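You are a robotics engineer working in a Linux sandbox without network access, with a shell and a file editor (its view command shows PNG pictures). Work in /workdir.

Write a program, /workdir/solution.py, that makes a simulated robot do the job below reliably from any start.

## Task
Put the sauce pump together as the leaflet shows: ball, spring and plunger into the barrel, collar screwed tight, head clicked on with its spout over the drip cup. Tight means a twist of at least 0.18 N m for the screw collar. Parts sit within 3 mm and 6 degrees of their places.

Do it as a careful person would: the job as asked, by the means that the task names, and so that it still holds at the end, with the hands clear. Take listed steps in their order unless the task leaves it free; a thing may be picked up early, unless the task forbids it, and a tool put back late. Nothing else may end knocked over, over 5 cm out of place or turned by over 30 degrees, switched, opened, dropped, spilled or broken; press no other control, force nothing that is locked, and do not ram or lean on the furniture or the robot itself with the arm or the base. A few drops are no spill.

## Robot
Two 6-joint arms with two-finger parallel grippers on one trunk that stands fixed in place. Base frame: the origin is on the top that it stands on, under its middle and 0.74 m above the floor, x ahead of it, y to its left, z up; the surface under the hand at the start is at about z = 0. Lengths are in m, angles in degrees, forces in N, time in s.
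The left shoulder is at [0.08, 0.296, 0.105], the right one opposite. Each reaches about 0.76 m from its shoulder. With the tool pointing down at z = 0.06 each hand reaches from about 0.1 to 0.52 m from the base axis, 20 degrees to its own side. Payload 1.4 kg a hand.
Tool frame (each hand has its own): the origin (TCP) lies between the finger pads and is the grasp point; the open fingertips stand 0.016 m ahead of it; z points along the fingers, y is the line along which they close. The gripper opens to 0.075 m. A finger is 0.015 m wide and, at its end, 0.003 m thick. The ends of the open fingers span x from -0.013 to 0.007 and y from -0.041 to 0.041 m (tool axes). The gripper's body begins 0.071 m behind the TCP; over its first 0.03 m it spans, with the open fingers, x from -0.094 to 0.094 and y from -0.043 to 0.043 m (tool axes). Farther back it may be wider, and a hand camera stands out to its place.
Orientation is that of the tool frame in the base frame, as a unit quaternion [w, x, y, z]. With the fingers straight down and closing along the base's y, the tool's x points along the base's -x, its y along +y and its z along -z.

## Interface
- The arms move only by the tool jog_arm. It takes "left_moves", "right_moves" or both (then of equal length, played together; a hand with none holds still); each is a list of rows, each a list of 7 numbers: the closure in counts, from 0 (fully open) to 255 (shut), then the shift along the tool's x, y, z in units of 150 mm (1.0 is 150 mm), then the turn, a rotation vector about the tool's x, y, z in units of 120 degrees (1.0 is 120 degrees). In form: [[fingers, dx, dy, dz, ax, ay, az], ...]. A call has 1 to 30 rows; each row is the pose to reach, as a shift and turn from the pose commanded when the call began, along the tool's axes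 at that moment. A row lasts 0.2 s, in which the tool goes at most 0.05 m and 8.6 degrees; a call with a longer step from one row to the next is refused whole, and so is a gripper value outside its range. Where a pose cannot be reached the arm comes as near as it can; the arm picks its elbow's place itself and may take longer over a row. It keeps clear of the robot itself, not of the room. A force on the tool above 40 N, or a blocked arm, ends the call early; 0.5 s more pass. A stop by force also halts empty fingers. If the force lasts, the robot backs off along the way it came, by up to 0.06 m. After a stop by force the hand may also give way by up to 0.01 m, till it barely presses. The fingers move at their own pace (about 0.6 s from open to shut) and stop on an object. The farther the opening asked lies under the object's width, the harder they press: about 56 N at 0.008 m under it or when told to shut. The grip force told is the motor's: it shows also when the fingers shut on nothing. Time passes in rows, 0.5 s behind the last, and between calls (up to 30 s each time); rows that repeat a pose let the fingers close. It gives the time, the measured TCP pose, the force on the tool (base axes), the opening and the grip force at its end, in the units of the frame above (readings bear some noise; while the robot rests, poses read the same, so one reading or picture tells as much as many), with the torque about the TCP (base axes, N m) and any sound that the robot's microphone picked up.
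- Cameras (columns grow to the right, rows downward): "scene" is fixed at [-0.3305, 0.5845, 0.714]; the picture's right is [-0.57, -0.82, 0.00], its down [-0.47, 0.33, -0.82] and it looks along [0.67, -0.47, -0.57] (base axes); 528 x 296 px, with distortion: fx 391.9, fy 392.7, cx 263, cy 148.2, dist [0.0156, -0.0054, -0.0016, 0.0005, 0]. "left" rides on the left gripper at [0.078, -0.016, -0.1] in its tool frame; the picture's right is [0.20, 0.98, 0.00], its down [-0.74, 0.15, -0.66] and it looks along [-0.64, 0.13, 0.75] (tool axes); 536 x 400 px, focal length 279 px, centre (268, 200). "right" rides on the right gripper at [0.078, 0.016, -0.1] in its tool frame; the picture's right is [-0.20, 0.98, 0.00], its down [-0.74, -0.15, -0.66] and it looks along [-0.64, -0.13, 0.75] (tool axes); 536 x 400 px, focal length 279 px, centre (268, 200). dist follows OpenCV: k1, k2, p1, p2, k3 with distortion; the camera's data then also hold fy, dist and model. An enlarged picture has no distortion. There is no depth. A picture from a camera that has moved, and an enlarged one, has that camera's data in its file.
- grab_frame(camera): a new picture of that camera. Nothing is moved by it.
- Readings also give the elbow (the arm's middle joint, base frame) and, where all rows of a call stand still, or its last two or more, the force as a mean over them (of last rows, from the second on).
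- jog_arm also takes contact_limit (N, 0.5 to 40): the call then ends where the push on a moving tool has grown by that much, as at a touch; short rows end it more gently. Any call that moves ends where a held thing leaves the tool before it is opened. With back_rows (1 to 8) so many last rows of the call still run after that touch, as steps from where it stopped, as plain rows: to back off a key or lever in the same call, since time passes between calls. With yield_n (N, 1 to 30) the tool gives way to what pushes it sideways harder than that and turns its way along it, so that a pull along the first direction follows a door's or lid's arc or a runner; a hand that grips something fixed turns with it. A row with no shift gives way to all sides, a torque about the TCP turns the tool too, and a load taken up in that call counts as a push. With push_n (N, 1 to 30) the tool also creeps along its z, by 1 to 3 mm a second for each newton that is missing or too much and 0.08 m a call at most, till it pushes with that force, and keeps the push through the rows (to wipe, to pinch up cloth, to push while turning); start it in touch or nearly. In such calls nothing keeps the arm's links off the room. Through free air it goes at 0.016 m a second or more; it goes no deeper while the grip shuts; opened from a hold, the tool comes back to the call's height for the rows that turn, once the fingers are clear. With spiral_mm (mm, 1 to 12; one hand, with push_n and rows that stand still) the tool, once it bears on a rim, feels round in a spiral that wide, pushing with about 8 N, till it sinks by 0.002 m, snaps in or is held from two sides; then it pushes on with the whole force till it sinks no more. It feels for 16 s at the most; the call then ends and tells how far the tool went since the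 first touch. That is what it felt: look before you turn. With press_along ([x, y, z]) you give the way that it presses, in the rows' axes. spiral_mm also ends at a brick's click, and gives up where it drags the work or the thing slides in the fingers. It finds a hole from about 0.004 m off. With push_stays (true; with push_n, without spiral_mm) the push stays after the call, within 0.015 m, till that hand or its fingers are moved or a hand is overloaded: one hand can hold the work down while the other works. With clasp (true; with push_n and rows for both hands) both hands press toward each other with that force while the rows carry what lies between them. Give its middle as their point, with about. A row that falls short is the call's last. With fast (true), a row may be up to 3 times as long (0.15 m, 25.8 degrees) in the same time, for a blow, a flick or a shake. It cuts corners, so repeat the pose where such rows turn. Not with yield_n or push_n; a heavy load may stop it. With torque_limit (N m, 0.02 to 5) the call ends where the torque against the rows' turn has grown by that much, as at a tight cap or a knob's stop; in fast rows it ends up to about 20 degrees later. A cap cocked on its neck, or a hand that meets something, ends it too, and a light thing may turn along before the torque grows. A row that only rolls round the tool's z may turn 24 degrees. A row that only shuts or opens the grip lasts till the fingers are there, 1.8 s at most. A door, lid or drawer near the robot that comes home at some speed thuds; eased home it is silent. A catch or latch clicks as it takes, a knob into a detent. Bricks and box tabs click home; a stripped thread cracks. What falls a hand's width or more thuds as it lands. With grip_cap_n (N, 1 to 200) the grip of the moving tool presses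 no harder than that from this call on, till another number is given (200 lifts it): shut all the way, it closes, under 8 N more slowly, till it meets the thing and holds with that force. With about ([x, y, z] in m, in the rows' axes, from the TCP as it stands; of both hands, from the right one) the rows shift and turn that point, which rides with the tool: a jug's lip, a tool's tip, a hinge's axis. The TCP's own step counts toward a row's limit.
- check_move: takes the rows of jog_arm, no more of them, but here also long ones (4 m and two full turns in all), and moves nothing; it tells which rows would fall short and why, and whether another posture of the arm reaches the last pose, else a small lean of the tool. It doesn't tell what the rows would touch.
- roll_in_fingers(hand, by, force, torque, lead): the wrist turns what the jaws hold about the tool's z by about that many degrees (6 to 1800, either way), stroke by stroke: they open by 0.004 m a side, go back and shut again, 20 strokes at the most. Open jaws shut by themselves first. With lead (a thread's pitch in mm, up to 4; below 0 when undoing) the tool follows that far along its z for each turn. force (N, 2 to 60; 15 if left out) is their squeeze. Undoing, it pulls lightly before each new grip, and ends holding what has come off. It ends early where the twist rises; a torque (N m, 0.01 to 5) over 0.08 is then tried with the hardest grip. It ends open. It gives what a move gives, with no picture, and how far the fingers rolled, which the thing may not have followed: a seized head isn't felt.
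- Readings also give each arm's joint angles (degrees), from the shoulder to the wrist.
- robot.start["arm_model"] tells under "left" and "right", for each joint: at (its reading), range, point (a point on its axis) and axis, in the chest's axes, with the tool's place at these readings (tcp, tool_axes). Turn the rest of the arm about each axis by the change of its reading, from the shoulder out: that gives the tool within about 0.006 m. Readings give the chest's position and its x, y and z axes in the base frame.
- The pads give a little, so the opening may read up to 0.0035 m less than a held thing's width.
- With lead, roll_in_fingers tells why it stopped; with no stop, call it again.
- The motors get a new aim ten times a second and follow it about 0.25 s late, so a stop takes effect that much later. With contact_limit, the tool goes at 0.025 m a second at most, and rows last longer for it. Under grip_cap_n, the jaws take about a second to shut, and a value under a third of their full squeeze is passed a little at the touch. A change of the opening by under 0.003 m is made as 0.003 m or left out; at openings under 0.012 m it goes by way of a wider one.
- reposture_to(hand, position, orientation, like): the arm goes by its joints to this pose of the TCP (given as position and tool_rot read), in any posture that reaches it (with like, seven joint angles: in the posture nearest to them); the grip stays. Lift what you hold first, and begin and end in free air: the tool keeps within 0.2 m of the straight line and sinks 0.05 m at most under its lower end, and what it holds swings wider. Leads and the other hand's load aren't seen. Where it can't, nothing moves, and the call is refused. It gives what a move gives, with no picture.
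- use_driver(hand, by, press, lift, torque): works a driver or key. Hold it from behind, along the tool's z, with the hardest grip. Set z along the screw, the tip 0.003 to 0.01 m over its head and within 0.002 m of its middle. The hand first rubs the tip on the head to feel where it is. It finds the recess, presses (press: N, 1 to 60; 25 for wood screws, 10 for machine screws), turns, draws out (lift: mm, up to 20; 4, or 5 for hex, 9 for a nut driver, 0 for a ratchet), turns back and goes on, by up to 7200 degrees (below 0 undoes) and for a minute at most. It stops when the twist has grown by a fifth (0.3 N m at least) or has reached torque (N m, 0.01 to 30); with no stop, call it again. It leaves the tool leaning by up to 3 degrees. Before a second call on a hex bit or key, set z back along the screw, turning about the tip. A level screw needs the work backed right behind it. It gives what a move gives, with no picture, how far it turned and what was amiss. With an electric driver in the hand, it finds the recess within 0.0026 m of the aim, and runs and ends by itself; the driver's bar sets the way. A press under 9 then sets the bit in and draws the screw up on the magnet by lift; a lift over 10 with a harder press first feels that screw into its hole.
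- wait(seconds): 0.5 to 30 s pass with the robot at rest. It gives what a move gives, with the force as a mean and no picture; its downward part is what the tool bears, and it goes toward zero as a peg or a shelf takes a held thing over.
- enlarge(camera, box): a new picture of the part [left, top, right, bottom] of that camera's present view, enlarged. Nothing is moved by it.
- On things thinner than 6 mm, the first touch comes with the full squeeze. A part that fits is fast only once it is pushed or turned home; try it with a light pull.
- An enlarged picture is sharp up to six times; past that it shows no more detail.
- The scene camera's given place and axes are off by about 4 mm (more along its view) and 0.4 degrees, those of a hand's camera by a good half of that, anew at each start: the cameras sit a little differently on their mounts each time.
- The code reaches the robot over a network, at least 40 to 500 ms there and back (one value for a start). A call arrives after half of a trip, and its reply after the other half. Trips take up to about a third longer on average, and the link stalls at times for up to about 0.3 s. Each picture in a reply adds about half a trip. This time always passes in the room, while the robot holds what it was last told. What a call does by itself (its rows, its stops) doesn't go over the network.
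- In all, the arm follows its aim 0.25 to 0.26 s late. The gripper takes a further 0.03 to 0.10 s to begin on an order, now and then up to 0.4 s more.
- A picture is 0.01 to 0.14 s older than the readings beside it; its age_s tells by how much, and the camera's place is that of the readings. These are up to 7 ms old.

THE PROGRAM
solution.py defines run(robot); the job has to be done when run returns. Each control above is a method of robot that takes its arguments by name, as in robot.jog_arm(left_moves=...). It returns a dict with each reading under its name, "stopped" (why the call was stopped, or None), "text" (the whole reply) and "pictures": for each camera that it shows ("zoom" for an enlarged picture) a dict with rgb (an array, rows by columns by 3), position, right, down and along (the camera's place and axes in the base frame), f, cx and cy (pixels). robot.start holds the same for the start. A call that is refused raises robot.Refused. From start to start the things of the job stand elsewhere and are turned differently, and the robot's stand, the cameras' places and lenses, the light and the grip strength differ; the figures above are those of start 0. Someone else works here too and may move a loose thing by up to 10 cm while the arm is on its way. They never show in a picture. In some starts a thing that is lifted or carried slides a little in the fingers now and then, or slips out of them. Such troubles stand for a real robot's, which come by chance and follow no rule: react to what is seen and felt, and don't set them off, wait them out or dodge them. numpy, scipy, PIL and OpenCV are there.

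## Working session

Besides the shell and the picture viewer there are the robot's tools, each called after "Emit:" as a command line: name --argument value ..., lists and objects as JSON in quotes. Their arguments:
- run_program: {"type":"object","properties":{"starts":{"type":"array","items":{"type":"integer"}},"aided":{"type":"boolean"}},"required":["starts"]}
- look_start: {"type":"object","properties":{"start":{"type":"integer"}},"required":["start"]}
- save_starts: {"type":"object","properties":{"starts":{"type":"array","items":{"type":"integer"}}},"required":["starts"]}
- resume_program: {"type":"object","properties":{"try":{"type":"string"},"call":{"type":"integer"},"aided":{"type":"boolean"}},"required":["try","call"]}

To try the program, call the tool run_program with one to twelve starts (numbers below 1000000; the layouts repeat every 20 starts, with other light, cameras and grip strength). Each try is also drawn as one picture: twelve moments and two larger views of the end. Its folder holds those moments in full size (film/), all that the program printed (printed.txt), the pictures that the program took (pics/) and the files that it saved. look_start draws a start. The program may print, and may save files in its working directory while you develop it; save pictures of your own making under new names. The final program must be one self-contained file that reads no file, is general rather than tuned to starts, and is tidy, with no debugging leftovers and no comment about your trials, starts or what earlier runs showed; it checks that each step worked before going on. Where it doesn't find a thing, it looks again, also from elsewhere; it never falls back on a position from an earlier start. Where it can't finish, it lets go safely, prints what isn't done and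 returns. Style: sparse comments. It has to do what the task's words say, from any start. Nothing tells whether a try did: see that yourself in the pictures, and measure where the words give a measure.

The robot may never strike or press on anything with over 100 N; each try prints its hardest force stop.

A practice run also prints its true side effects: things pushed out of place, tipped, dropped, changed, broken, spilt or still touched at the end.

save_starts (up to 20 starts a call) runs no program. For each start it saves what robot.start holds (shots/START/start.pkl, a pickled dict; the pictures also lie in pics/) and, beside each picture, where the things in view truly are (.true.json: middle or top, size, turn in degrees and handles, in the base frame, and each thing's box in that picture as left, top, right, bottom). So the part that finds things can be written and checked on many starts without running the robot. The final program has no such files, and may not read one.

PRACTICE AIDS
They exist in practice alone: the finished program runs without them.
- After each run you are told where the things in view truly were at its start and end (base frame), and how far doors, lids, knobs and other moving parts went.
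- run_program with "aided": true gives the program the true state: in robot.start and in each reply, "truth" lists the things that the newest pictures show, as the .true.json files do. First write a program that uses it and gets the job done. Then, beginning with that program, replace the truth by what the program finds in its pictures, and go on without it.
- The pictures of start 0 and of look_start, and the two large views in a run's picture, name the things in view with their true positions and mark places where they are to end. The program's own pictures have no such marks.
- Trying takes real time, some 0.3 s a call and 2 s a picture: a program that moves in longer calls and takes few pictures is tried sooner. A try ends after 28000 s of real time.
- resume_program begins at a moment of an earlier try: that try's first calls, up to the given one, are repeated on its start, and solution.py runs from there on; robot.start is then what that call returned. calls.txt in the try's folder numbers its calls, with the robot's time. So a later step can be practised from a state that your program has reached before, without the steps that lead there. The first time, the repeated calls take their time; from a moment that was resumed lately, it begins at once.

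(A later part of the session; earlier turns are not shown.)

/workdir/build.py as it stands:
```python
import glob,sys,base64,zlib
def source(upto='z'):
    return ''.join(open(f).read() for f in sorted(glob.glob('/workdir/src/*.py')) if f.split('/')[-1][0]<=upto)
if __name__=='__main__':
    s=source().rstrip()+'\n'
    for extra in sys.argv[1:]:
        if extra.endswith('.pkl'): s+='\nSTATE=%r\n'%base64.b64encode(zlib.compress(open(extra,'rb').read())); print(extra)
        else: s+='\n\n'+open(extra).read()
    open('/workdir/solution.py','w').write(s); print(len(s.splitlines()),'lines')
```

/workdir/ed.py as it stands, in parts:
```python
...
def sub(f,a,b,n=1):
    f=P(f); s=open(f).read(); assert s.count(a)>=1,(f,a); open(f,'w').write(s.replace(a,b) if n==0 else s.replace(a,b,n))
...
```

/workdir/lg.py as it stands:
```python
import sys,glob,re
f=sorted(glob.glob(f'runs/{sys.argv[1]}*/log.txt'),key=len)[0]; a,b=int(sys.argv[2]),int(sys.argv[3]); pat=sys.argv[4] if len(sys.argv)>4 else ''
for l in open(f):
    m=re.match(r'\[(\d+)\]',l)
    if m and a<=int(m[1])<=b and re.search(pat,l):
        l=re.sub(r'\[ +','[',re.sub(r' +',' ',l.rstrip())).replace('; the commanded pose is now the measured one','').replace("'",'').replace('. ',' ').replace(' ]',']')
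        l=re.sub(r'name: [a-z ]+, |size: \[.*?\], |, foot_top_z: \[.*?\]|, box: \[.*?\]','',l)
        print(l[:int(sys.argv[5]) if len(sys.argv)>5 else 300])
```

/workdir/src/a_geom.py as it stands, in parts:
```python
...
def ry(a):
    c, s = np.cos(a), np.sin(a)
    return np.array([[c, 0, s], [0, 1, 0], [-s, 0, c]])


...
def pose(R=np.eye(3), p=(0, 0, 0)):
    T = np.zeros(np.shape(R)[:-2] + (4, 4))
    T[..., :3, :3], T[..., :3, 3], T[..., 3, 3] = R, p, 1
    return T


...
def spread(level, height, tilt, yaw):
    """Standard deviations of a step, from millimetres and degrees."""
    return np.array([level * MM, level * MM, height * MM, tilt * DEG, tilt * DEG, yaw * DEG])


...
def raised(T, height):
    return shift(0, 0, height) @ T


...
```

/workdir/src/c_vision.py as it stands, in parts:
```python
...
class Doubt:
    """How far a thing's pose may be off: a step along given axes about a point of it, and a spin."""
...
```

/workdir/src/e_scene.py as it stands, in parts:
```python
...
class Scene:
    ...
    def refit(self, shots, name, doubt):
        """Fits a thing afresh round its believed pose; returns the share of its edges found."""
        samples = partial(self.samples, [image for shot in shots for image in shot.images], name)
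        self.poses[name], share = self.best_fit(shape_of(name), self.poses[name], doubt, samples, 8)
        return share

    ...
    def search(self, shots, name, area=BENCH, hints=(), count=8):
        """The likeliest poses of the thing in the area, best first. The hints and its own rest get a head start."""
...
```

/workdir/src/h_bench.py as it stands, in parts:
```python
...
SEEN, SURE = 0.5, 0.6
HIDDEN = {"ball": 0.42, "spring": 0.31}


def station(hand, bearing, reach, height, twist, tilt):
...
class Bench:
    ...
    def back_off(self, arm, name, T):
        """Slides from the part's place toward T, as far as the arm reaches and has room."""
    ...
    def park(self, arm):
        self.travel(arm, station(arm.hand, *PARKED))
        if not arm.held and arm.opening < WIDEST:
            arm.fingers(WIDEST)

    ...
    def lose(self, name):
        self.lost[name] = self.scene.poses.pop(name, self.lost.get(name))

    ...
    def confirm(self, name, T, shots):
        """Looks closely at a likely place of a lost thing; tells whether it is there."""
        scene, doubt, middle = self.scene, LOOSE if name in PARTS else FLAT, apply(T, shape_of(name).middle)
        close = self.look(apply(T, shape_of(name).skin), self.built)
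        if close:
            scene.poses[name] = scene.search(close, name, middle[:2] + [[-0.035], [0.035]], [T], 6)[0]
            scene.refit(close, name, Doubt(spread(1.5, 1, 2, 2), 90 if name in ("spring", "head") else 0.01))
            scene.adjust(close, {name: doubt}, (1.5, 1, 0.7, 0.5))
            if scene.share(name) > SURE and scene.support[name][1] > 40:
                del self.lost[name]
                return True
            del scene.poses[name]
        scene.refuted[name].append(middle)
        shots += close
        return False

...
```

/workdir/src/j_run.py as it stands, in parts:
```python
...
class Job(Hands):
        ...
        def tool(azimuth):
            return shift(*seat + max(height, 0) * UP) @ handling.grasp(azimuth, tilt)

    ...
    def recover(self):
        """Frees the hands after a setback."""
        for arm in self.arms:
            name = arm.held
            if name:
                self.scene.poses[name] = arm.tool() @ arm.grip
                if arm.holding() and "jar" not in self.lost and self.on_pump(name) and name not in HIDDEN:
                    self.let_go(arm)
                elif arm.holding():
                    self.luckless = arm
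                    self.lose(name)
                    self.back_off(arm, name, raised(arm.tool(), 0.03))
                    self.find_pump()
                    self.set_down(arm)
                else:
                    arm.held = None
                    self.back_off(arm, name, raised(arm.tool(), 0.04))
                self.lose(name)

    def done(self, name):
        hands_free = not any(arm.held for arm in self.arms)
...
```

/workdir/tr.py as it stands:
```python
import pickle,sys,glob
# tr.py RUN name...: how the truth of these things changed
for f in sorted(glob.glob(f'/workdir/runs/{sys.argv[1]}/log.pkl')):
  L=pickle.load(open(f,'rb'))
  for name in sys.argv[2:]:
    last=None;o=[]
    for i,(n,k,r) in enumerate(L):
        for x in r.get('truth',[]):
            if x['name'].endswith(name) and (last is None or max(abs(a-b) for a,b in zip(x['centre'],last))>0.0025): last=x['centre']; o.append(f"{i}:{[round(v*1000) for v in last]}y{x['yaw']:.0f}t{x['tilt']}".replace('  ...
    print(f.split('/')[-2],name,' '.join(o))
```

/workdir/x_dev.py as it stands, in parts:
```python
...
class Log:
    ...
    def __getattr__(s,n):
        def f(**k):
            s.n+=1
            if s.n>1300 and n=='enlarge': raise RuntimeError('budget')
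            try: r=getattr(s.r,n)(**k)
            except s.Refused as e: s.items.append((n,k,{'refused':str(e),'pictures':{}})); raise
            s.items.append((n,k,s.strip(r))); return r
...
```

View /workdir/v/a.png

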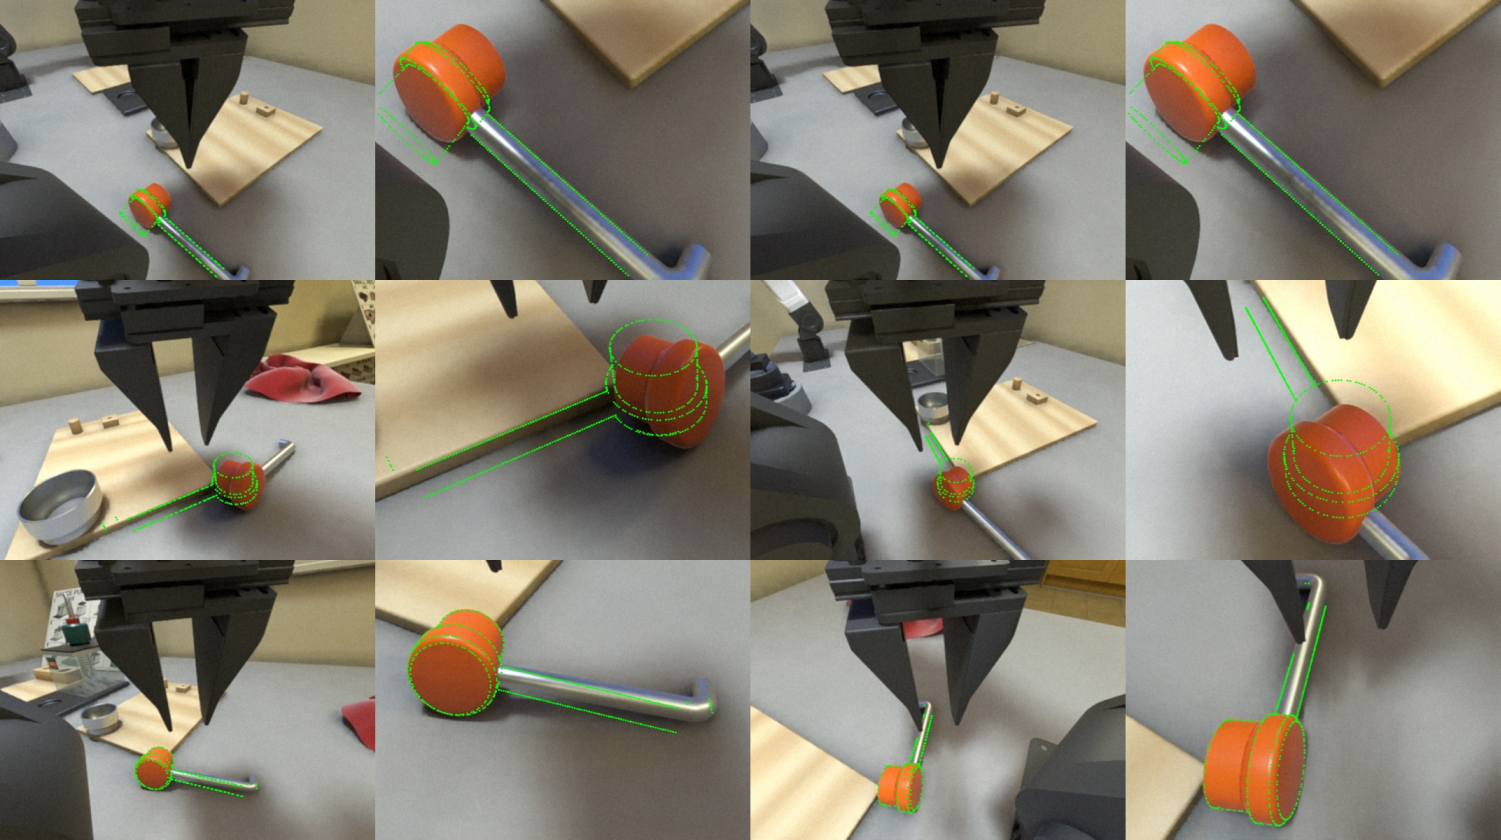

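```bash
cd /workdir && cat ed.py && python3 - <<'E'
from ed import *
sub('h_bench','''            scene.poses[name] = scene.search(close, name, middle[:2] + [[-0.035], [0.035]], [T], 6)[0]
            scene.refit(close, name, Doubt(spread(1.5, 1, 2, 2), 90 if name in ("spring", "head") else 0.01))
''','''            T, fits = scene.search(close, name, middle[:2] + [[-0.035], [0.035]], [T], 6)[0], []
            guesses = {"spring": [(T, 90)], "head": [(T, 90), (T, 10), (T @ HEAD_OVERTURNED, 10)]}
            for scene.poses[name], spin in guesses.get(name, [(T, 0.01)]):
                fits.append((scene.refit(close, name, Doubt(spread(2, 1.2, 3, 2.5), spin)), scene.poses[name]))
            _, scene.poses[name] = max(fits, key=lambda fit: fit[0])
''')
sub('h_bench','''HIDDEN = {"ball": 0.42, "spring": 0.31}
''','''HIDDEN = {"ball": 0.42, "spring": 0.31}
HEAD_OVERTURNED = pose(ry(np.pi), (0, 0, 0.035))
''')
sub('j_run','''                    self.back_off(arm, name, raised(arm.tool(), 0.04))
                self.lose(name)
''','''                    self.back_off(arm, name, raised(arm.tool(), 0.04))
                self.lose(name)
                self.park(arm)
''')
E
sed -i 's/s.n>1300/s.n>1150/' x_dev.py
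python3 build.py x_dev.py x2.py && python3 -c "import solution" && mkdir -p bak/r027 && cp src/*.py bak/r027/
```

```text
import os
def P(f): return f if os.path.exists(f) else f'/workdir/src/{f}.py'
def sub(f,a,b,n=1):
    f=P(f); s=open(f).read(); assert s.count(a)>=1,(f,a); open(f,'w').write(s.replace(a,b) if n==0 else s.replace(a,b,n))
def cut(f,a,b,new):
    f=P(f); s=open(f).read(); i=s.index(a); j=s.index(b,i+1) if b else len(s); open(f,'w').write(s[:i]+new+s[j:])
2302 lines
```

Emit:
run_program --starts '[20,23,28,21,24,26,27,32,33,35]' --aided true

```text
start 20: the program ran to its end; ended at 1110 s after 623 calls; force stops 0; side effects: none; picture: runs/027_start20/film.png
truly, at the start (base frame, m): sauce pump jar middle [0.219, 0.043, 0.054], turned -82.0 degrees; square pump lid middle [0.259, 0.253, 0.026], turned -89.0 degrees; pump barrel middle [0.416, 0.245, 0.069], turned -85.0 degrees; valve ball middle [0.395, -0.14, 0.027], turned -90.0 degrees; pump spring middle [0.428, -0.012, 0.011], turned -10.0 degrees; pump plunger middle [0.366, 0.298, 0.078], turned -89.0 degrees; portion ring middle [0.413, -0.224, 0.015], turned -140.0 degrees; drip cup middle [0.243, -0.1, 0.024], turned -90.0 degrees; screw collar middle [0.32, -0.098, 0.027], turned -90.0 degrees; spout head middle [0.259, -0.214, 0.016], turned 140.0 degrees; left pump board middle [0.307, 0.254, 0.02], turned -89.0 degrees; sauce pump leaflet middle [0.567, 0.309, 0.133], turned -88.0 degrees; right pump board middle [0.315, -0.14, 0.016], turned -90.0 degrees; napkin middle [0.399, -0.529, 0.021], its own corners [[0.52, -0.515, 0.001], [0.462, -0.596, 0.001], [0.266, -0.547, 0.001], [0.421, -0.435, 0.015]], 26% lying open
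truly, at the end (base frame, m): sauce pump jar middle [0.219, 0.043, 0.054], turned -82.0 degrees; square pump lid middle [0.256, 0.048, 0.117], turned -82.0 degrees; pump barrel middle [0.257, 0.049, 0.088], turned -128.0 degrees; pump spring middle [0.257, 0.048, 0.07], turned 140.0 degrees; pump plunger middle [0.256, 0.048, 0.157], turned -143.0 degrees; portion ring middle [0.256, 0.048, 0.161], turned -102.0 degrees; drip cup middle [0.156, 0.034, 0.021], turned -82.0 degrees; screw collar middle [0.256, 0.048, 0.137], turned -85.0 degrees; spout head middle [0.212, 0.043, 0.212], turned -83.0 degrees; left pump board middle [0.307, 0.254, 0.02], turned -89.0 degrees; right pump board middle [0.315, -0.14, 0.016], turned -90.0 degrees; napkin middle [0.399, -0.529, 0.021], its own corners [[0.52, -0.515, 0.001], [0.462, -0.596, 0.001], [0.266, -0.547, 0.001], [0.421, -0.435, 0.015]], 26% lying open; sauce pump leaflet middle [0.567, 0.31, 0.133], turned -88.0 degrees
built 9 cpu 312

start 23: the program ran to its end; ended at 1163 s after 645 calls; force stops 0; side effects: none; picture: runs/027_start23/film.png
truly, at the start (base frame, m): sauce pump jar middle [0.28, -0.057, 0.054], turned -97.0 degrees; square pump lid middle [0.221, 0.124, 0.026], turned 150.0 degrees; pump barrel middle [0.375, 0.098, 0.071], turned -90.0 degrees; valve ball middle [0.395, -0.24, 0.027], turned -90.0 degrees; pump spring middle [0.413, -0.107, 0.011], turned 1.0 degrees; pump plunger middle [0.375, 0.182, 0.078], turned -90.0 degrees; portion ring middle [0.433, -0.326, 0.011], turned 116.0 degrees; drip cup middle [0.191, -0.215, 0.021], turned 76.0 degrees; screw collar middle [0.32, -0.198, 0.027], turned -90.0 degrees; spout head middle [0.29, -0.285,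 0.022], turned -90.0 degrees; right pump board middle [0.315, -0.24, 0.016], turned -90.0 degrees; left pump board middle [0.315, 0.14, 0.02], turned -90.0 degrees; sauce pump leaflet middle [0.596, 0.196, 0.133], turned -91.0 degrees; napkin middle [0.399, -0.629, 0.021], its own corners [[0.52, -0.615, 0.001], [0.462, -0.696, 0.001], [0.266, -0.647, 0.001], [0.421, -0.535, 0.015]], 26% lying open
truly, at the end (base frame, m): sauce pump jar middle [0.28, -0.057, 0.054], turned -97.0 degrees; square pump lid middle [0.317, -0.062, 0.117], turned 82.0 degrees; pump barrel middle [0.317, -0.062, 0.088], turned -95.0 degrees; valve ball middle [0.317, -0.062, 0.042], turned -93.0 degrees; pump spring middle [0.318, -0.061, 0.07], turned 119.0 degrees; pump plunger middle [0.317, -0.061, 0.157], turned -126.0 degrees; portion ring middle [0.317, -0.062, 0.161], turned -179.0 degrees; drip cup middle [0.215, -0.049, 0.021], turned 132.0 degrees; screw collar middle [0.317, -0.062, 0.137], turned -86.0 degrees; spout head middle [0.273, -0.055, 0.212], turned -98.0 degrees; right pump board middle [0.315, -0.24, 0.016], turned -90.0 degrees; left pump board middle [0.315, 0.14, 0.02], turned -90.0 degrees; sauce pump leaflet middle [0.596, 0.196, 0.133], turned -91.0 degrees; napkin middle [0.399, -0.629, 0.021], its own corners [[0.52, -0.615, 0.001], [0.462, -0.696, 0.001], [0.266, -0.647, 0.001], [0.421, -0.535, 0.015]], 26% lying open
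Setback: no grasp serves for the spring
Setback: no grasp serves for the spring
built 9 cpu 338

start 28: the program ran to its end; ended at 1413 s after 679 calls; force stops 0; side effects: none; picture: runs/027_start28/film.png
truly, at the start (base frame, m): sauce pump jar middle [0.319, -0.059, 0.054], turned -93.0 degrees; square pump lid middle [0.196, 0.108, 0.025], turned 146.0 degrees; pump barrel middle [0.401, 0.29, 0.017], turned 10.0 degrees; valve ball middle [0.395, -0.24, 0.027], turned -90.0 degrees; pump spring middle [0.415, -0.187, 0.039], turned 134.0 degrees; pump plunger middle [0.375, 0.182, 0.078], turned -90.0 degrees; portion ring middle [0.426, -0.318, 0.015], turned 1.0 degrees; drip cup middle [0.243, -0.2, 0.024], turned -90.0 degrees; screw collar middle [0.32, -0.198, 0.027], turned -90.0 degrees; spout head middle [0.293, -0.311, 0.016], turned 142.0 degrees; right pump board middle [0.315, -0.24, 0.016], turned -90.0 degrees; left pump board middle [0.315, 0.14, 0.02], turned -90.0 degrees; sauce pump leaflet middle [0.582, 0.183, 0.133], turned -83.0 degrees; napkin middle [0.399, -0.629, 0.021], its own corners [[0.52, -0.615, 0.001], [0.462, -0.696, 0.001], [0.266, -0.647, 0.001], [0.421, -0.535, 0.015]], 26% lying open
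truly, at the end (base frame, m): sauce pump jar middle [0.319, -0.059, 0.054], turned -93.0 degrees; square pump lid middle [0.356, -0.061, 0.117], turned 86.0 degrees; pump barrel middle [0.356, -0.061, 0.088], turned -52.0 degrees; valve ball middle [0.356, -0.061, 0.042], turned -166.0 degrees; pump spring middle [0.355, -0.061, 0.07], turned 164.0 degrees; pump plunger middle [0.356, -0.061, 0.157], turned -109.0 degrees; portion ring middle [0.356, -0.061, 0.161], turned 41.0 degrees; drip cup middle [0.255, -0.055, 0.021], turned -84.0 degrees; screw collar middle [0.356, -0.061, 0.137], turned -83.0 degrees; spout head middle [0.311, -0.058, 0.212], turned -94.0 degrees; right pump board middle [0.315, -0.24, 0.016], turned -90.0 degrees; left pump board middle [0.315, 0.14, 0.02], turned -90.0 degrees; sauce pump leaflet middle [0.582, 0.183, 0.133], turned -83.0 degrees; napkin middle [0.399, -0.629, 0.021], its own corners [[0.52, -0.615, 0.001], [0.462, -0.696, 0.001], [0.266, -0.647, 0.001], [0.421, -0.535, 0.015]], 26% lying open
Setback: the right arm was stopped: stopped in row 12 (right hand): the held thing left the tool; the commanded pose is now the measured one
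built 9 cpu 339

start 21: the simulator could not run this start; take another

start 24: the program ran to its end; ended at 1143 s after 630 calls; force stops 0; side effects: none; picture: runs/027_start24/film.png
truly, at the start (base frame, m): sauce pump jar middle [0.242, -0.048, 0.054], turned -89.0 degrees; square pump lid middle [0.189, 0.174, 0.025], turned 82.0 degrees; pump barrel middle [0.319, 0.113, 0.069], turned -157.0 degrees; valve ball middle [0.397, -0.245, 0.027], turned -96.0 degrees; pump spring middle [0.464, -0.399, 0.011], turned -93.0 degrees; pump plunger middle [0.375, 0.182, 0.078], turned -90.0 degrees; portion ring middle [0.437, -0.181, 0.015], turned -27.0 degrees; drip cup middle [0.25, -0.19, 0.024], turned -96.0 degrees; screw collar middle [0.37, -0.182, 0.027], turned -40.0 degrees; spout head middle [0.288, -0.279, 0.022], turned -96.0 degrees; right pump board middle [0.318, -0.237, 0.016], turned -96.0 degrees; sauce pump leaflet middle [0.563, 0.241, 0.133], turned -87.0 degrees; left pump board middle [0.315, 0.14, 0.02], turned -90.0 degrees; napkin middle [0.399, -0.629, 0.021], its own corners [[0.52, -0.615, 0.001], [0.462, -0.696, 0.001], [0.266, -0.647, 0.001], [0.421, -0.535, 0.015]], 26% lying open
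truly, at the end (base frame, m): sauce pump jar middle [0.242, -0.048, 0.054], turned -89.0 degrees; square pump lid middle [0.28, -0.047, 0.117], turned 1.0 degrees; pump barrel middle [0.28, -0.046, 0.088], turned -173.0 degrees; valve ball middle [0.28, -0.046, 0.042], turned -137.0 degrees; pump spring middle [0.28, -0.046, 0.07], turned -34.0 degrees; pump plunger middle [0.28, -0.047, 0.157], turned -135.0 degrees; portion ring middle [0.28, -0.047, 0.161], turned -5.0 degrees; drip cup middle [0.177, -0.05, 0.021], turned -92.0 degrees; screw collar middle [0.28, -0.047, 0.137], turned -21.0 degrees; spout head middle [0.236, -0.046, 0.212], turned -90.0 degrees; right pump board middle [0.318, -0.24, 0.016], turned -97.0 degrees; left pump board middle [0.315, 0.14, 0.02], turned -90.0 degrees; sauce pump leaflet middle [0.563, 0.241, 0.133], turned -87.0 degrees; napkin middle [0.399, -0.629, 0.021], its own corners [[0.52, -0.615, 0.001], [0.462, -0.696, 0.001], [0.266, -0.647, 0.001], [0.421, -0.535, 0.015]], 26% lying open
built 9 cpu 308

start 26: the program ran to its end; ended at 1609 s after 725 calls; force stops 3, the hardest at 42 N; side effects: none; picture: runs/027_start26/film.png
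truly, at the start (base frame, m): sauce pump jar middle [0.304, 0.016, 0.054], turned -91.0 degrees; square pump lid middle [0.252, 0.227, 0.026], turned -98.0 degrees; pump barrel middle [0.392, 0.337, 0.017], turned -4.0 degrees; valve ball middle [0.399, -0.207, 0.027], turned -90.0 degrees; pump spring middle [0.44, -0.091, 0.03], turned 168.0 degrees; pump plunger middle [0.355, 0.229, 0.078], turned -92.0 degrees; portion ring middle [0.388, -0.267, 0.015], turned -166.0 degrees; drip cup middle [0.247, -0.167, 0.024], turned -90.0 degrees; screw collar middle [0.324, -0.165, 0.027], turned -90.0 degrees; spout head middle [0.294, -0.252, 0.022], turned -90.0 degrees; sauce pump leaflet middle [0.546, 0.295, 0.133], turned -87.0 degrees; right pump board middle [0.319, -0.207, 0.016], turned -90.0 degrees; left pump board middle [0.293, 0.189, 0.02], turned -92.0 degrees; napkin middle [0.399, -0.579, 0.021], its own corners [[0.52, -0.565, 0.001], [0.462, -0.646, 0.001], [0.266, -0.597, 0.001], [0.421, -0.485, 0.015]], 26% lying open
truly, at the end (base frame, m): sauce pump jar middle [0.304, 0.016, 0.054], turned -91.0 degrees; square pump lid middle [0.115, 0.445, 0.054], turned -12.0 degrees; pump barrel middle [0.09, 0.45, 0.041], turned -78.0 degrees; pump plunger middle [0.149, 0.437, 0.073], turned -57.0 degrees; portion ring middle [0.388, -0.267, 0.015], turned -166.0 degrees; drip cup middle [0.247, -0.167, 0.024], turned -90.0 degrees; screw collar middle [0.132, 0.441, 0.064], turned -7.0 degrees; spout head middle [0.294, -0.252, 0.022], turned -90.0 degrees; left pump board middle [0.293, 0.189, 0.02], turned -92.0 degrees; right pump board middle [0.319, -0.207, 0.016], turned -90.0 degrees; sauce pump leaflet middle [0.546, 0.295, 0.133], turned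 -87.0 degrees; napkin middle [0.399, -0.579, 0.021], its own corners [[0.52, -0.565, 0.001], [0.462, -0.646, 0.001], [0.266, -0.597, 0.001], [0.421, -0.485, 0.015]], 26% lying open
Setback: the left arm was stopped: stopped in row 2 (left hand): the held thing left the tool; the commanded pose is now the measured one
Setback: the left arm was stopped: stopped in row 6 (left hand): the held thing left the tool; the commanded pose is now the measured one
Setback: the pump is not where it was
Setback: the left arm was stopped: stopped in row 1 (left hand): the force on the tool passed its limit at 42 N (the readings are from after the stop); the commanded pose is now the measured one
Setback: the left arm was stopped: stopped in row 1 (left hand): the force on the tool passed its limit at 41 N (the readings are from after the stop); the commanded pose is now the measured one
Setback: the left arm was stopped: stopped in row 1 (left hand): the force on the tool passed its limit at 41 N (the readings are from after the stop); the commanded pose is now the measured one
Setback: no grasp serves for the collar
GIVING UP the collar could not be put in its place
built 5 cpu 412

start 27: the simulator could not run this start; take another

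start 32: the program ran to its end; ended at 1153 s after 618 calls; force stops 0; side effects: none; picture: runs/027_start32/film.png
truly, at the start (base frame, m): sauce pump jar middle [0.255, 0.0, 0.054], turned -90.0 degrees; square pump lid middle [0.191, 0.157, 0.026], turned 150.0 degrees; pump barrel middle [0.325, 0.148, 0.071], turned -90.0 degrees; valve ball middle [0.345, -0.19, 0.027], turned -90.0 degrees; pump spring middle [0.393, -0.101, 0.03], turned -52.0 degrees; pump plunger middle [0.325, 0.232, 0.078], turned -90.0 degrees; portion ring middle [0.376, -0.267, 0.015], turned 65.0 degrees; drip cup middle [0.156, -0.129, 0.024], turned -155.0 degrees; screw collar middle [0.312, -0.132, 0.027], turned 30.0 degrees; spout head middle [0.226, -0.26, 0.016], turned -155.0 degrees; sauce pump leaflet middle [0.533, 0.299, 0.133], turned -92.0 degrees; left pump board middle [0.265, 0.19, 0.02], turned -90.0 degrees; right pump board middle [0.265, -0.19, 0.016], turned -90.0 degrees; napkin middle [0.349, -0.579, 0.021], its own corners [[0.47, -0.565, 0.001], [0.412, -0.646, 0.001], [0.216, -0.597, 0.001], [0.371, -0.485, 0.015]], 26% lying open
truly, at the end (base frame, m): sauce pump jar middle [0.255, 0.0, 0.054], turned -90.0 degrees; square pump lid middle [0.293, 0.0, 0.117], turned 180.0 degrees; pump barrel middle [0.294, 0.001, 0.088], turned -104.0 degrees; valve ball middle [0.294, 0.001, 0.042], turned -148.0 degrees; pump spring middle [0.293, 0.002, 0.07], turned -34.0 degrees; drip cup middle [0.191, 0.0, 0.021], turned -119.0 degrees; screw collar middle [0.293, 0.0, 0.137], turned 30.0 degrees; left pump board middle [0.265, 0.19, 0.02], turned -90.0 degrees; right pump board middle [0.265, -0.19, 0.016], turned -90.0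 degrees; sauce pump leaflet middle [0.533, 0.299, 0.133], turned -92.0 degrees; napkin middle [0.349, -0.579, 0.021], its own corners [[0.47, -0.565, 0.001], [0.412, -0.646, 0.001], [0.216, -0.597, 0.001], [0.371, -0.485, 0.015]], 26% lying open
Setback: the collar is not where it was
built 9 cpu 330

start 33: the program ran to its end; ended at 1186 s after 636 calls; force stops 0; side effects: none; picture: runs/027_start33/film.png
truly, at the start (base frame, m): sauce pump jar middle [0.308, 0.053, 0.054], turned -89.0 degrees; square pump lid middle [0.225, 0.214, 0.026], turned 46.0 degrees; pump barrel middle [0.377, 0.202, 0.071], turned -89.0 degrees; valve ball middle [0.395, -0.14, 0.027], turned -90.0 degrees; pump spring middle [0.295, -0.132, 0.039], turned -116.0 degrees; pump plunger middle [0.375, 0.286, 0.078], turned -89.0 degrees; portion ring middle [0.437, -0.137, 0.012], turned -93.0 degrees; drip cup middle [0.243, -0.1, 0.024], turned -90.0 degrees; screw collar middle [0.406, -0.234, 0.025], turned 48.0 degrees; spout head middle [0.29, -0.185, 0.022], turned -90.0 degrees; left pump board middle [0.316, 0.242, 0.02], turned -89.0 degrees; sauce pump leaflet middle [0.581, 0.319, 0.133], turned -94.0 degrees; right pump board middle [0.315, -0.14, 0.016], turned -90.0 degrees; napkin middle [0.399, -0.529, 0.021], its own corners [[0.52, -0.515, 0.001], [0.462, -0.596, 0.001], [0.266, -0.547, 0.001], [0.421, -0.435, 0.015]], 26% lying open
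truly, at the end (base frame, m): sauce pump jar middle [0.308, 0.053, 0.054], turned -89.0 degrees; square pump lid middle [0.346, 0.053, 0.117], turned 0.0 degrees; pump barrel middle [0.346, 0.053, 0.088], turned -117.0 degrees; valve ball middle [0.346, 0.053, 0.042], turned -75.0 degrees; pump spring middle [0.346, 0.053, 0.07], turned -102.0 degrees; pump plunger middle [0.346, 0.053, 0.157], turned -135.0 degrees; portion ring middle [0.346, 0.054, 0.161], turned -51.0 degrees; drip cup middle [0.244, 0.051, 0.021], turned -74.0 degrees; screw collar middle [0.346, 0.053, 0.137], turned 96.0 degrees; spout head middle [0.301, 0.053, 0.212], turned -90.0 degrees; left pump board middle [0.316, 0.242, 0.02], turned -89.0 degrees; right pump board middle [0.315, -0.14, 0.016], turned -90.0 degrees; napkin middle [0.399, -0.529, 0.021], its own corners [[0.52, -0.515, 0.001], [0.462, -0.596, 0.001], [0.266, -0.547, 0.001], [0.421, -0.435, 0.015]], 26% lying open; sauce pump leaflet middle [0.581, 0.319, 0.133], turned -94.0 degrees
built 9 cpu 299

start 35: the program ran to its end; ended at 1359 s after 670 calls; force stops 0; side effects: none; picture: runs/027_start35/film.png
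truly, at the start (base frame, m): sauce pump jar middle [0.253, 0.103, 0.054], turned 93.0 degrees; square pump lid middle [0.236, 0.311, 0.026], turned 28.0 degrees; pump barrel middle [0.292, 0.428, 0.017], turned -166.0 degrees; pump spring middle [0.413, -0.054, 0.039], turned -13.0 degrees; pump plunger middle [0.375, 0.323, 0.078], turned -92.0 degrees; portion ring middle [0.198, -0.003, 0.011], turned 60.0 degrees; drip cup middle [0.218, -0.07, 0.024], turned -10.0 degrees; screw collar middle [0.322, -0.036, 0.027], turned 83.0 degrees; spout head middle [0.29, -0.135, 0.022], turned -90.0 degrees; left pump board middle [0.314, 0.282, 0.02], turned -92.0 degrees; sauce pump leaflet middle [0.568, 0.396, 0.133], turned -85.0 degrees; napkin middle [0.399, -0.479, 0.021], its own corners [[0.52, -0.465, 0.001], [0.462, -0.546, 0.001], [0.266, -0.497, 0.001], [0.421, -0.385, 0.015]], 26% lying open; right pump board middle [0.315, -0.09, 0.016], turned -90.0 degrees
truly, at the end (base frame, m): sauce pump jar middle [0.253, 0.103, 0.054], turned 93.0 degrees; square pump lid middle [0.215, 0.101, 0.117], turned 2.0 degrees; pump barrel middle [0.215, 0.101, 0.088], turned 8.0 degrees; valve ball middle [0.215, 0.101, 0.042], turned -70.0 degrees; pump spring middle [0.215, 0.102, 0.07], turned 14.0 degrees; pump plunger middle [0.215, 0.101, 0.157], turned -148.0 degrees; drip cup middle [0.316, 0.107, 0.021], turned 76.0 degrees; screw collar middle [0.215, 0.101, 0.137], turned 83.0 degrees; spout head middle [0.26, 0.103, 0.212], turned 93.0 degrees; left pump board middle [0.314, 0.282, 0.02], turned -92.0 degrees; napkin middle [0.399, -0.479, 0.021], its own corners [[0.52, -0.465, 0.001], [0.462, -0.546, 0.001], [0.266, -0.497, 0.001], [0.421, -0.385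, 0.015]], 26% lying open; right pump board middle [0.315, -0.09, 0.016], turned -90.0 degrees; sauce pump leaflet middle [0.568, 0.396, 0.133], turned -85.0 degrees
built 9 cpu 342
```

```bash
cd /workdir && python3 st.py '027*' && ls runs | grep 027
```

```text
027_start20 46:+barrel~3 54:+spring~5 60:+ball~2 =survey| 72:Gl12 L-0.0 C0/0/0/0 =lid| 115:Gl38 L0.6 C1/-0/0/0 =barrel| 179:Gr20 L116.7 ♪thud C0/-0/0/0 =ball| 222:Gl70 L77.8 C1/-2/0/0 =spring| 275:Gl32 L-0.2 C0/-1/0/0 =plunger| 326:Gr38 L9.7 C1/9/0/0 372:screw C1/0/0/0 =collar| 469:Gr32 L5.3 C0/-0/1/0 =ring| 519:Gr32 L9.3 ♪snap C0/-1/0/0 =head| 568:Gr52 L5.6 591:wiggle cup L-0.1 C1/-0/1/0 =cup| C0/-0/0/1 =head| C1/-0/1/0 =cup| 

027_start21 46:+barrel~2 53:+spring~4 59:+ball~2 =survey| 70:Gr20 L0.2 C1/0/0/0 =lid| 115:Gl52 117!the left arm was stopped: stopped in row 23 (left hand): the held thing left the tool; the commanded pose is now the measured one 120:find barrel 133:-barrel~320 141:-barrel~337 148:-barrel~183 205:+barrel~1 216:Gl52 L3.9 C1/-0/1/0 =barrel| 281:Gr20 L117.4 ♪thud C0/-0/0/0 =ball| 324:Gr90 L74.0 C1/1/0/0 =spring| 375:Gl38 L0.1 

027_start23 46:+barrel~2 53:+spring~1 59:+ball~2 =survey| 70:Gr12 L-0.1 C3/-0/0/0 =lid| 113:Gr38 L2.7 C0/-0/0/0 =barrel| 176:Gr20 L117.4 ♪thud C0/-0/0/0 =ball| 207!no grasp serves for the spring 207:find spring 219:-spring~141 225:+spring~24 225!no grasp serves for the spring 225:find spring 237:+spring~2 249:Gr70 L76.2 C1/-0/0/0 =spring| 300:Gl38 L-0.1 C1/-1/0/0 =plunger| 351:Gr38 L9.6 C1/9/0/0 397:screw C1/0/0/0 =collar| 494:Gr32 L6.3 C1/-0/1/0 =ring| 546:Gr32 L9.0 ♪snap C0/-1/0/1 =head| 595:Gl45 L1.4 C2/0/1/0 =cup| C0/-1/1/1 =head| C2/-0/1/0 =cup| 

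027_start24 45:+barrel~2 51:+spring~3 57:+ball~4 =survey| 69:Gr20 L-0.7 C1/0/0/0 =lid| 115:Gr32 L2.7 C1/0/1/0 =barrel| 178:Gr20 L115.9 ♪thud C2/0/0/0 =ball| 222:Gr98 L73.1 C0/-0/0/0 =spring| 273:Gl32 L-0.2 C0/-1/0/0 =plunger| 324:Gr38 L9.8 C0/9/0/0 371:screw C0/0/0/0 =collar| 469:Gr32 L6.3 C0/-0/1/0 =ring| 532:Gr32 L9.4 ♪snap C0/-0/1/1 =head| 579:Gr38 L0.4 C2/-0/1/0 =cup| C0/-1/0/2 =head| C2/0/1/0 =cup| 

027_start26 46:+barrel~2 54:+spring~5 60:+ball~5 =survey| 72:Gl20 L-0.1 C1/0/0/0 =lid| 117:Gl60 L71.8 C6/-3/6/0 167:Gr45 L1.9 C1/-0/0/0 =barrel| 232:Gr26 L117.2 ♪thud C0/-0/0/0 =ball| 284:Gr32 L72.2 C1/0/0/0 =spring| 335:Gl32 L0.2 C0/-1/0/0 =plunger| 386:Gr38 L10.2 C0/9/0/0 432:screw 508!left arm was stopped: stopped in row 2 (left hand): the held thing left the tool; the commanded pose is now the measured one 510:find collar 524:-collar~114 531:-collar~64 539:-collar~4 586:-collar~3 593:+collar~2 603:Gl38 610!the pump is not where it was 611:find jar 624:+jar~3 624:set_down 631!left arm was stopped: stopped in row 1 (left hand): the force on the tool passed its limit at 42 N (the readings are from after the stop); the commanded pose is now the measured one 632:set_down 638!left arm was stopped: stopped in row 1 (left hand): the force on the tool passed its limit at 41 N (the readings are from after the stop); the commanded pose is now the measured one 639:set_down 645!left arm was stopped: stopped in row 1 (left hand): the force on the tool passed its limit at 41 N (the readings are from after the stop); the commanded pose is now the measured one 646:set_down 658:find collar 669:-collar~68 675:-collar~45 681:-collar~79 724:+collar~619 724!no grasp serves for the collar 724!the collar could not be put in its place 

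027_start27 46:+barrel~2 53:+spring~2 59:+ball~2 =survey| 70:Gr12 L-0.5 C0/0/0/0 =lid| 114:Gl32 L2.8 C2/0/1/0 =barrel| 178:Gr20 L117.1 ♪thud C1/-0/0/0 =ball| 232:Gr26 L75.1 C1/0/0/0 =spring| 283:Gl32 L0.0 C1/-1/0/0 =plunger| 334:Gr38 L9.8 C1/9/0/0 382:screw 

027_start28 46:+barrel~3 53:+spring~2 59:+ball~2 =survey| 70:Gr12 71!the right arm was stopped: stopped in row 12 (right hand): the held thing left the tool; the commanded pose is now the measured one 74:find lid 87:+lid~4 98:Gr12 L-0.2 C1/0/0/0 =lid| 171:Gl52 L3.9 C1/-0/1/0 =barrel| 238:Gr20 L116.6 ♪thud C0/-0/0/0 =ball| 281:Gr26 L73.9 C2/0/0/0 =spring| 332:Gr45 L-0.8 C0/-0/0/0 =plunger| 383:Gr38 L10.6 C1/9/0/0 431:screw C1/0/0/0 =collar| 528:Gr32 L2.5 C1/-0/1/0 =ring| 578:Gr32 L9.5 ♪snap C0/-0/1/0 =head| 628:Gl52 L0.3 C1/0/1/0 =cup| C0/-1/0/0 =head| C2/-0/1/0 =cup| 

027_start32 45:+barrel~4 52:+spring~3 58:+ball~3 =survey| 70:Gl12 L-0.1 C0/0/0/0 =lid| 114:Gl32 L70.5 C1/-0/0/0 =barrel| 165:Gr20 L116.2 ♪thud C0/0/0/0 =ball| 208:Gr26 L73.0 C1/0/0/0 =spring| 260:Gl32 L0.2 C0/-1/0/0 =plunger| 304!the collar is not where it was 304:find collar 314:+collar~3 324:Gr38 L9.2 C0/9/0/0 372:screw C1/0/0/0 =collar| 468:Gr32 L7.6 C1/-0/1/0 =ring| 519:Gr32 L8.9 ♪snap C0/-1/0/0 =head| 569:Gl45 L1.8 C1/-0/1/0 =cup| C0/-1/1/0 =head| C2/-0/1/0 =cup| 

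027_start33 46:+barrel~2 53:+spring~3 59:+ball~1 =survey| 71:Gl12 L-0.4 C1/0/0/0 =lid| 115:Gl38 L0.3 C0/-0/0/0 =barrel| 179:Gr26 L119.0 ♪thud C0/-0/0/0 =ball| 222:Gl26 L73.4 C2/-0/0/0 =spring| 273:Gl32 L-0.1 C0/-1/0/0 =plunger| 338:Gr38 L9.5 C1/9/0/0 385:screw C1/0/0/0 =collar| 480:Gr38 L5.6 C1/-0/1/0 =ring| 532:Gl38 L9.5 ♪snap C0/-1/0/1 =head| 580:Gl52 L5.7 604:wiggle cup L-0.2 C1/0/0/0 =cup| C0/-1/0/1 =head| C1/0/0/0 =cup| 

027_start35 46:+barrel~2 53:+spring~2 59:+ball~1 =survey| 71:Gl12 L0.2 C0/0/0/0 =lid| 128:Gl52 L3.4 C1/-0/0/0 =barrel| 193:Gr26 L116.8 ♪thud C0/-0/0/0 =ball| 237:Gr26 L74.7 C1/0/0/0 =spring| 288:Gl32 L-0.1 C1/-1/0/0 =plunger| 339:Gr38 L9.0 C0/8/0/0 386:screw C2/0/0/0 =collar| 481:Gr60 L4.6 C1/-0/1/0 =ring| 532:Gr5 533:set_down 557:Gl32 L8.8 ♪snap C0/-1/0/0 =head| 605:Gr45 L-0.2 C1/-0/1/0 =cup| C0/-0/0/0 =head| C1/-0/1/0 =cup| 

027_start20
027_start21
027_start23
027_start24
027_start26
027_start27
027_start28
027_start32
027_start33
027_start35
```

View /workdir/runs/027_start26/film.png

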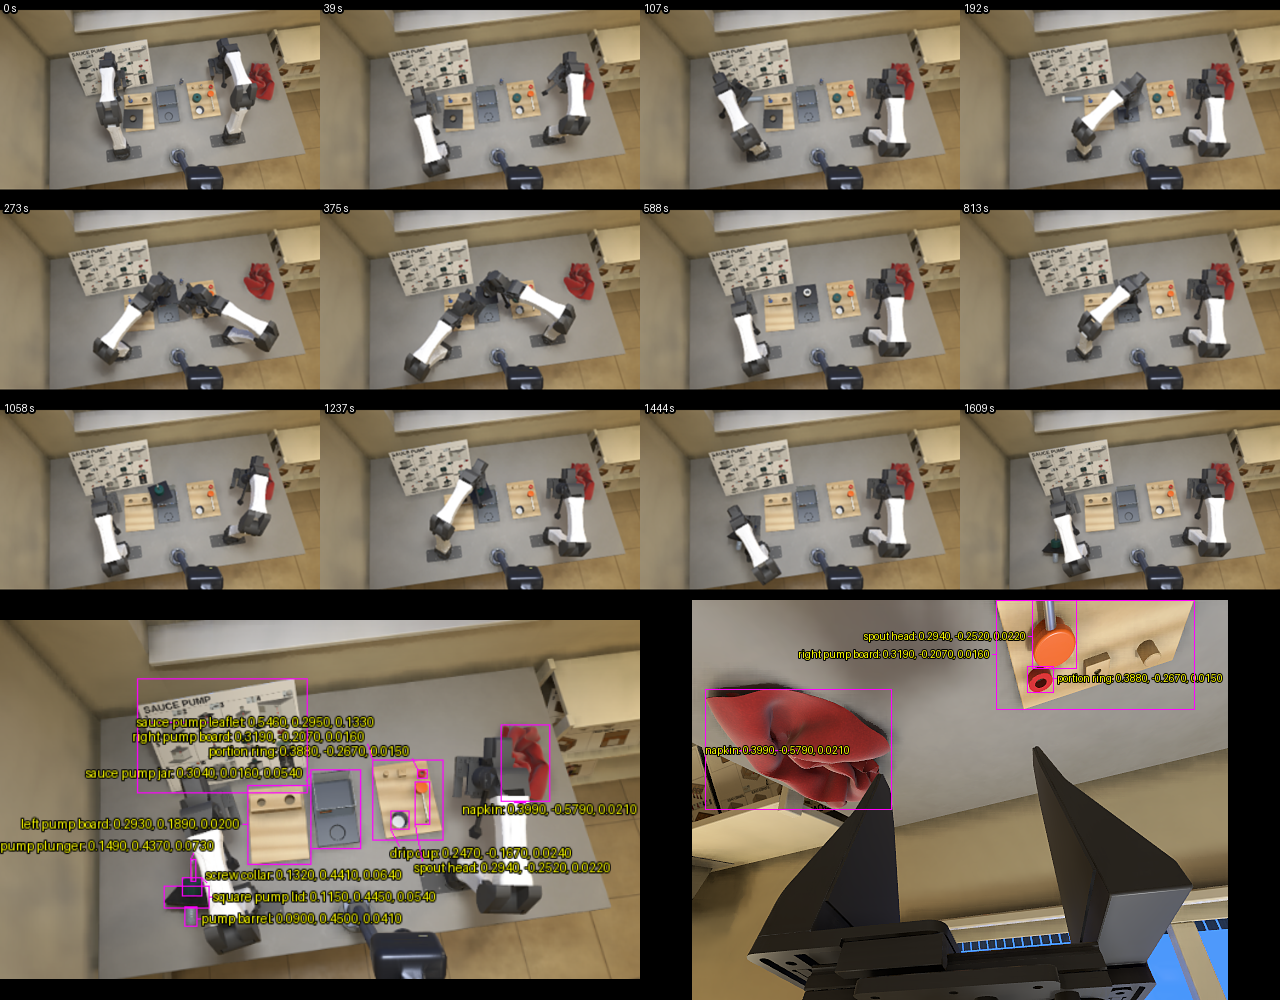

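```bash
cd /workdir && python3 lg.py 027_start26 495 512 '' 230; python3 tr.py 027_start26 collar lid | cut -c1-2500; for s in 21 27; do ls runs/027_start$s | tail -5; tail -3 runs/027_start$s/log.txt | cut -c1-250; cat runs/027_start$s/printed.txt | tail -3; done
```

```text
[495] l 21 at [345.9 21 146.8] F [-5.1 1.2 0.7] M [-1 -2.1 0.8] w 52.2 g 14
[496] l 2 at [345.5 19.7 147.2] F [1 -0.6 -0.6] M [-0.4 -0.4 0] w 52.0 g 13
[497] l 2 at [346.3 19.4 147.5] F [2 -0.9 1.7] M [-0.1 0.4 -0.1] w 73.1 g 0
[498] l 17 at [338.4 13.1 151.7] F [-0.9 4.8 -3] M [-0.2 0.2 -0.5] w 73.1 g 0
[499] l 1 at [339.4 13 146.5] F [1.5 -3.5 1.5] M [0.4 -0.3 0.2] w 73.1 g 0
[499] miss [-1 1.4 5.2] [-1.3 -0.2 -0.4]
[500] l 2 at [338.7 14.8 146.7] F [0.3 -0.7 0.1] M [0.5 -0.2 0.1] w 52.6 g 13 {grip_cap_n: 15}
[501] l 21 at [346.4 38.5 143.4] F [-1.6 2.9 -0.6] M [-0.2 -0.8 0.3] w 46.6 g 12
[502] l 2 at [346.8 39 143.8] F [0.4 -0.4 0.6] M [-0.2 -0.3 -0.5] w 46.6 g 12
[503] l 2 at [346.8 39 143.9] F [0.1 0.3 0.7] M [-0.3 0.1 -0.1] w 72.7 g 0
[504] l 17 at [338.9 13.7 152.6] F [-2.4 3.3 -1.8] M [-0.4 0.1 -0.6] w 72.7 g 0
[505] l 1 at [339.8 13.2 147.3] F [2.3 -3.8 2.8] M [0.5 0.1 0.4] w 72.7 g 0
[505] miss [-1.4 1.2 4.4] [-1.4 0 -0.8]
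[506] l 2 at [339.4 14.4 147.5] F [1.9 -2.2 1.1] M [1.2 0.4 -0.1] w 52.4 g 15 {grip_cap_n: 15}
[507] l 21 at [346.3 44.6 143.8] F [0.7 6.1 3.3] M [-1.9 0.3 1.5] w 39.8 g 14
[508] l 2 at [348.1 54.8 143.9] F [1.8 0.2 1.3] M [0.1 -0.2 0.2] w 20.4 g 1 stopped in row 2 (left hand): the held thing left the tool
[508] !! screw the left arm was stopped: stopped in row 2 (left hand): the held thing left the tool
[509] l 6 at [346.7 58.5 177.8] F [-2.2 1.2 -4.2] M [0.8 -0.4 0] w 0.8 g 10
[510] l 14 at [343.3 166 203.4] F [0.7 -0.8 0.5] M [-0.3 0 -0.5] w 0.0 g 0 stopped in row 6 (left hand): the held thing left the tool
[510] > find collar
[511] l 7 at [343.6 138.1 77.1] F [0.6 0.5 1.5] M [0.7 0.2 0.4] w 0.0 g 0
[512] register l 2.9mm 0.19deg [-24 7 18 55 -24 65.]
027_start26 collar 0:[324,-165,27]y-90t0 387:[323,-166,72]y-90t0 388:[343,14,257]y-75t1 395:[344,15,243]y-75t1 396:[343,14,246]y-75t0 397:[343,14,243]y-75t0 403:[343,14,237]y-74t0 405:[342,13,229]y-74t0 407:[343,15,226]y-74t0 408:[343,14,222]y-74t0 409:[342,14,218]y-74t0 410:[342,14,213]y-74t0 411:[342,14,208]y-74t0 412:[342,14,203]y-74t0 413:[342,14,197]y-74t0 414:[342,14,192]y-74t0 415:[341,13,187]y-74t0 416:[342,14,183]y-74t0 417:[342,14,177]y-74t0 418:[342,14,172]y-74t0 419:[342,14,168]y-74t0 420:[341,14,163]y-74t0 421:[342,14,159]y-74t0 422:[341,14,153]y-74t0 423:[342,15,149]y-74t0 441:[342,16,146]y-179t0 461:[342,16,143]y-135t0 479:[343,16,140]y-94t0 501:[342,15,137]y-88t0 509:[343,15,153]y-89t1 510:[360,57,143]y-75t9 604:[356,59,178]y-76t10 605:[339,17,248]y-65t1 611:[338,19,278]y-65t2 612:[246,326,184]y-9t17 625:[247,325,77]y-85t51 626:[248,320,75]y-84t53 627:[252,328,64]y-58t61 631:[251,319,68]y-61t58 632:[249,329,86]y-59t61 633:[243,340,66]y-61t68 634:[251,340,64]y-56t67 638:[250,337,65]y-56t64 639:[248,338,88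]y-58t65 640:[243,343,67]y-63t68 641:[253,343,64]y-56t67 646:[251,339,87]y-58t65 647:[243,343,68]y-67t68 648:[258,342,64]y-57t66 655:[256,345,64]y-56t61 656:[239,346,64]y-60t61 660:[236,353,64]y-57t61 662:[223,393,64]y-37t61 664:[174,397,64]y-34t61 667:[192,407,64]y-19t61 673:[189,403,67]y-14t59 676:[192,405,64]y-18t61 679:[201,407,64]y-13t61 696:[145,440,64]y-3t61 698:[132,441,64]y-7t61
027_start26 lid 0:[252,227,26]y-98t0 73:[250,227,66]y-98t0 74:[303,-4,179]y-72t8 75:[340,16,146]y-90t1 82:[341,16,140]y-91t0 83:[341,16,136]y-91t1 84:[342,16,130]y-91t1 91:[342,16,127]y-91t0 92:[342,16,124]y-91t0 94:[342,16,118]y-91t0 509:[343,15,133]y-91t1 510:[359,54,123]y-77t9 604:[353,57,158]y-77t10 605:[339,17,228]y-67t1 611:[338,19,258]y-67t2 612:[240,324,164]y-11t17 625:[237,337,64]y-88t51 626:[240,334,63]y-87t53 627:[244,344,54]y-61t61 631:[242,334,57]y-64t58 632:[240,344,76]y-63t61 633:[234,356,58]y-66t68 634:[241,357,56]y-60t67 638:[240,353,56]y-61t64 639:[238,354,79]y-62t65 640:[233,359,60]y-68t68 641:[244,360,56]y-61t67 645:[244,357,56]y-61t65 646:[241,355,79]y-63t65 647:[233,359,60]y-72t68 648:[249,359,56]y-63t66 656:[232,362,54]y-65t61 660:[228,369,54]y-62t61 662:[209,405,54]y-42t61 664:[160,408,54]y-39t61 667:[176,414,54]y-24t61 673:[173,410,56]y-18t59 676:[176,412,54]y-23t61 679:[184,413,54]y-18t61 696:[127,443,54]y-8t61 698:[115,444,54]y-12t61
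state_0059_survey.pkl
state_0102_lid.pkl
state_0268_barrel.pkl
state_0312_ball.pkl
state_0364_spring.pkl
[409] l 2 at [309.4 -54.4 205.1] F [-0.1  1.  -0.9] M [ 0.3  0.1 -0.1] w 23.8 g 0   
[410] l 6 at [300.  -42.5 244.9] F [-0.5 -0.4 -1.8] M [-0.5 -0.3 -0.3] w 23.8 g 0   
[410] > check plunger
Setback: the left arm was stopped: stopped in row 23 (left hand): the held thing left the tool; the commanded pose is now the measured one
state_0101_lid.pkl
state_0165_barrel.pkl
state_0219_ball.pkl
state_0271_spring.pkl
state_0322_plunger.pkl
[462] l 6 at [166.1  15.6 187. ] F [-1.4 -0.3 -1.2] M [-0.2 -0.1  0.4] w 73.3 g 0   
[462] > check collar
[464] register l 2.5mm 0.25deg [-69. -11.  14.  55.   1.  -1.]
```

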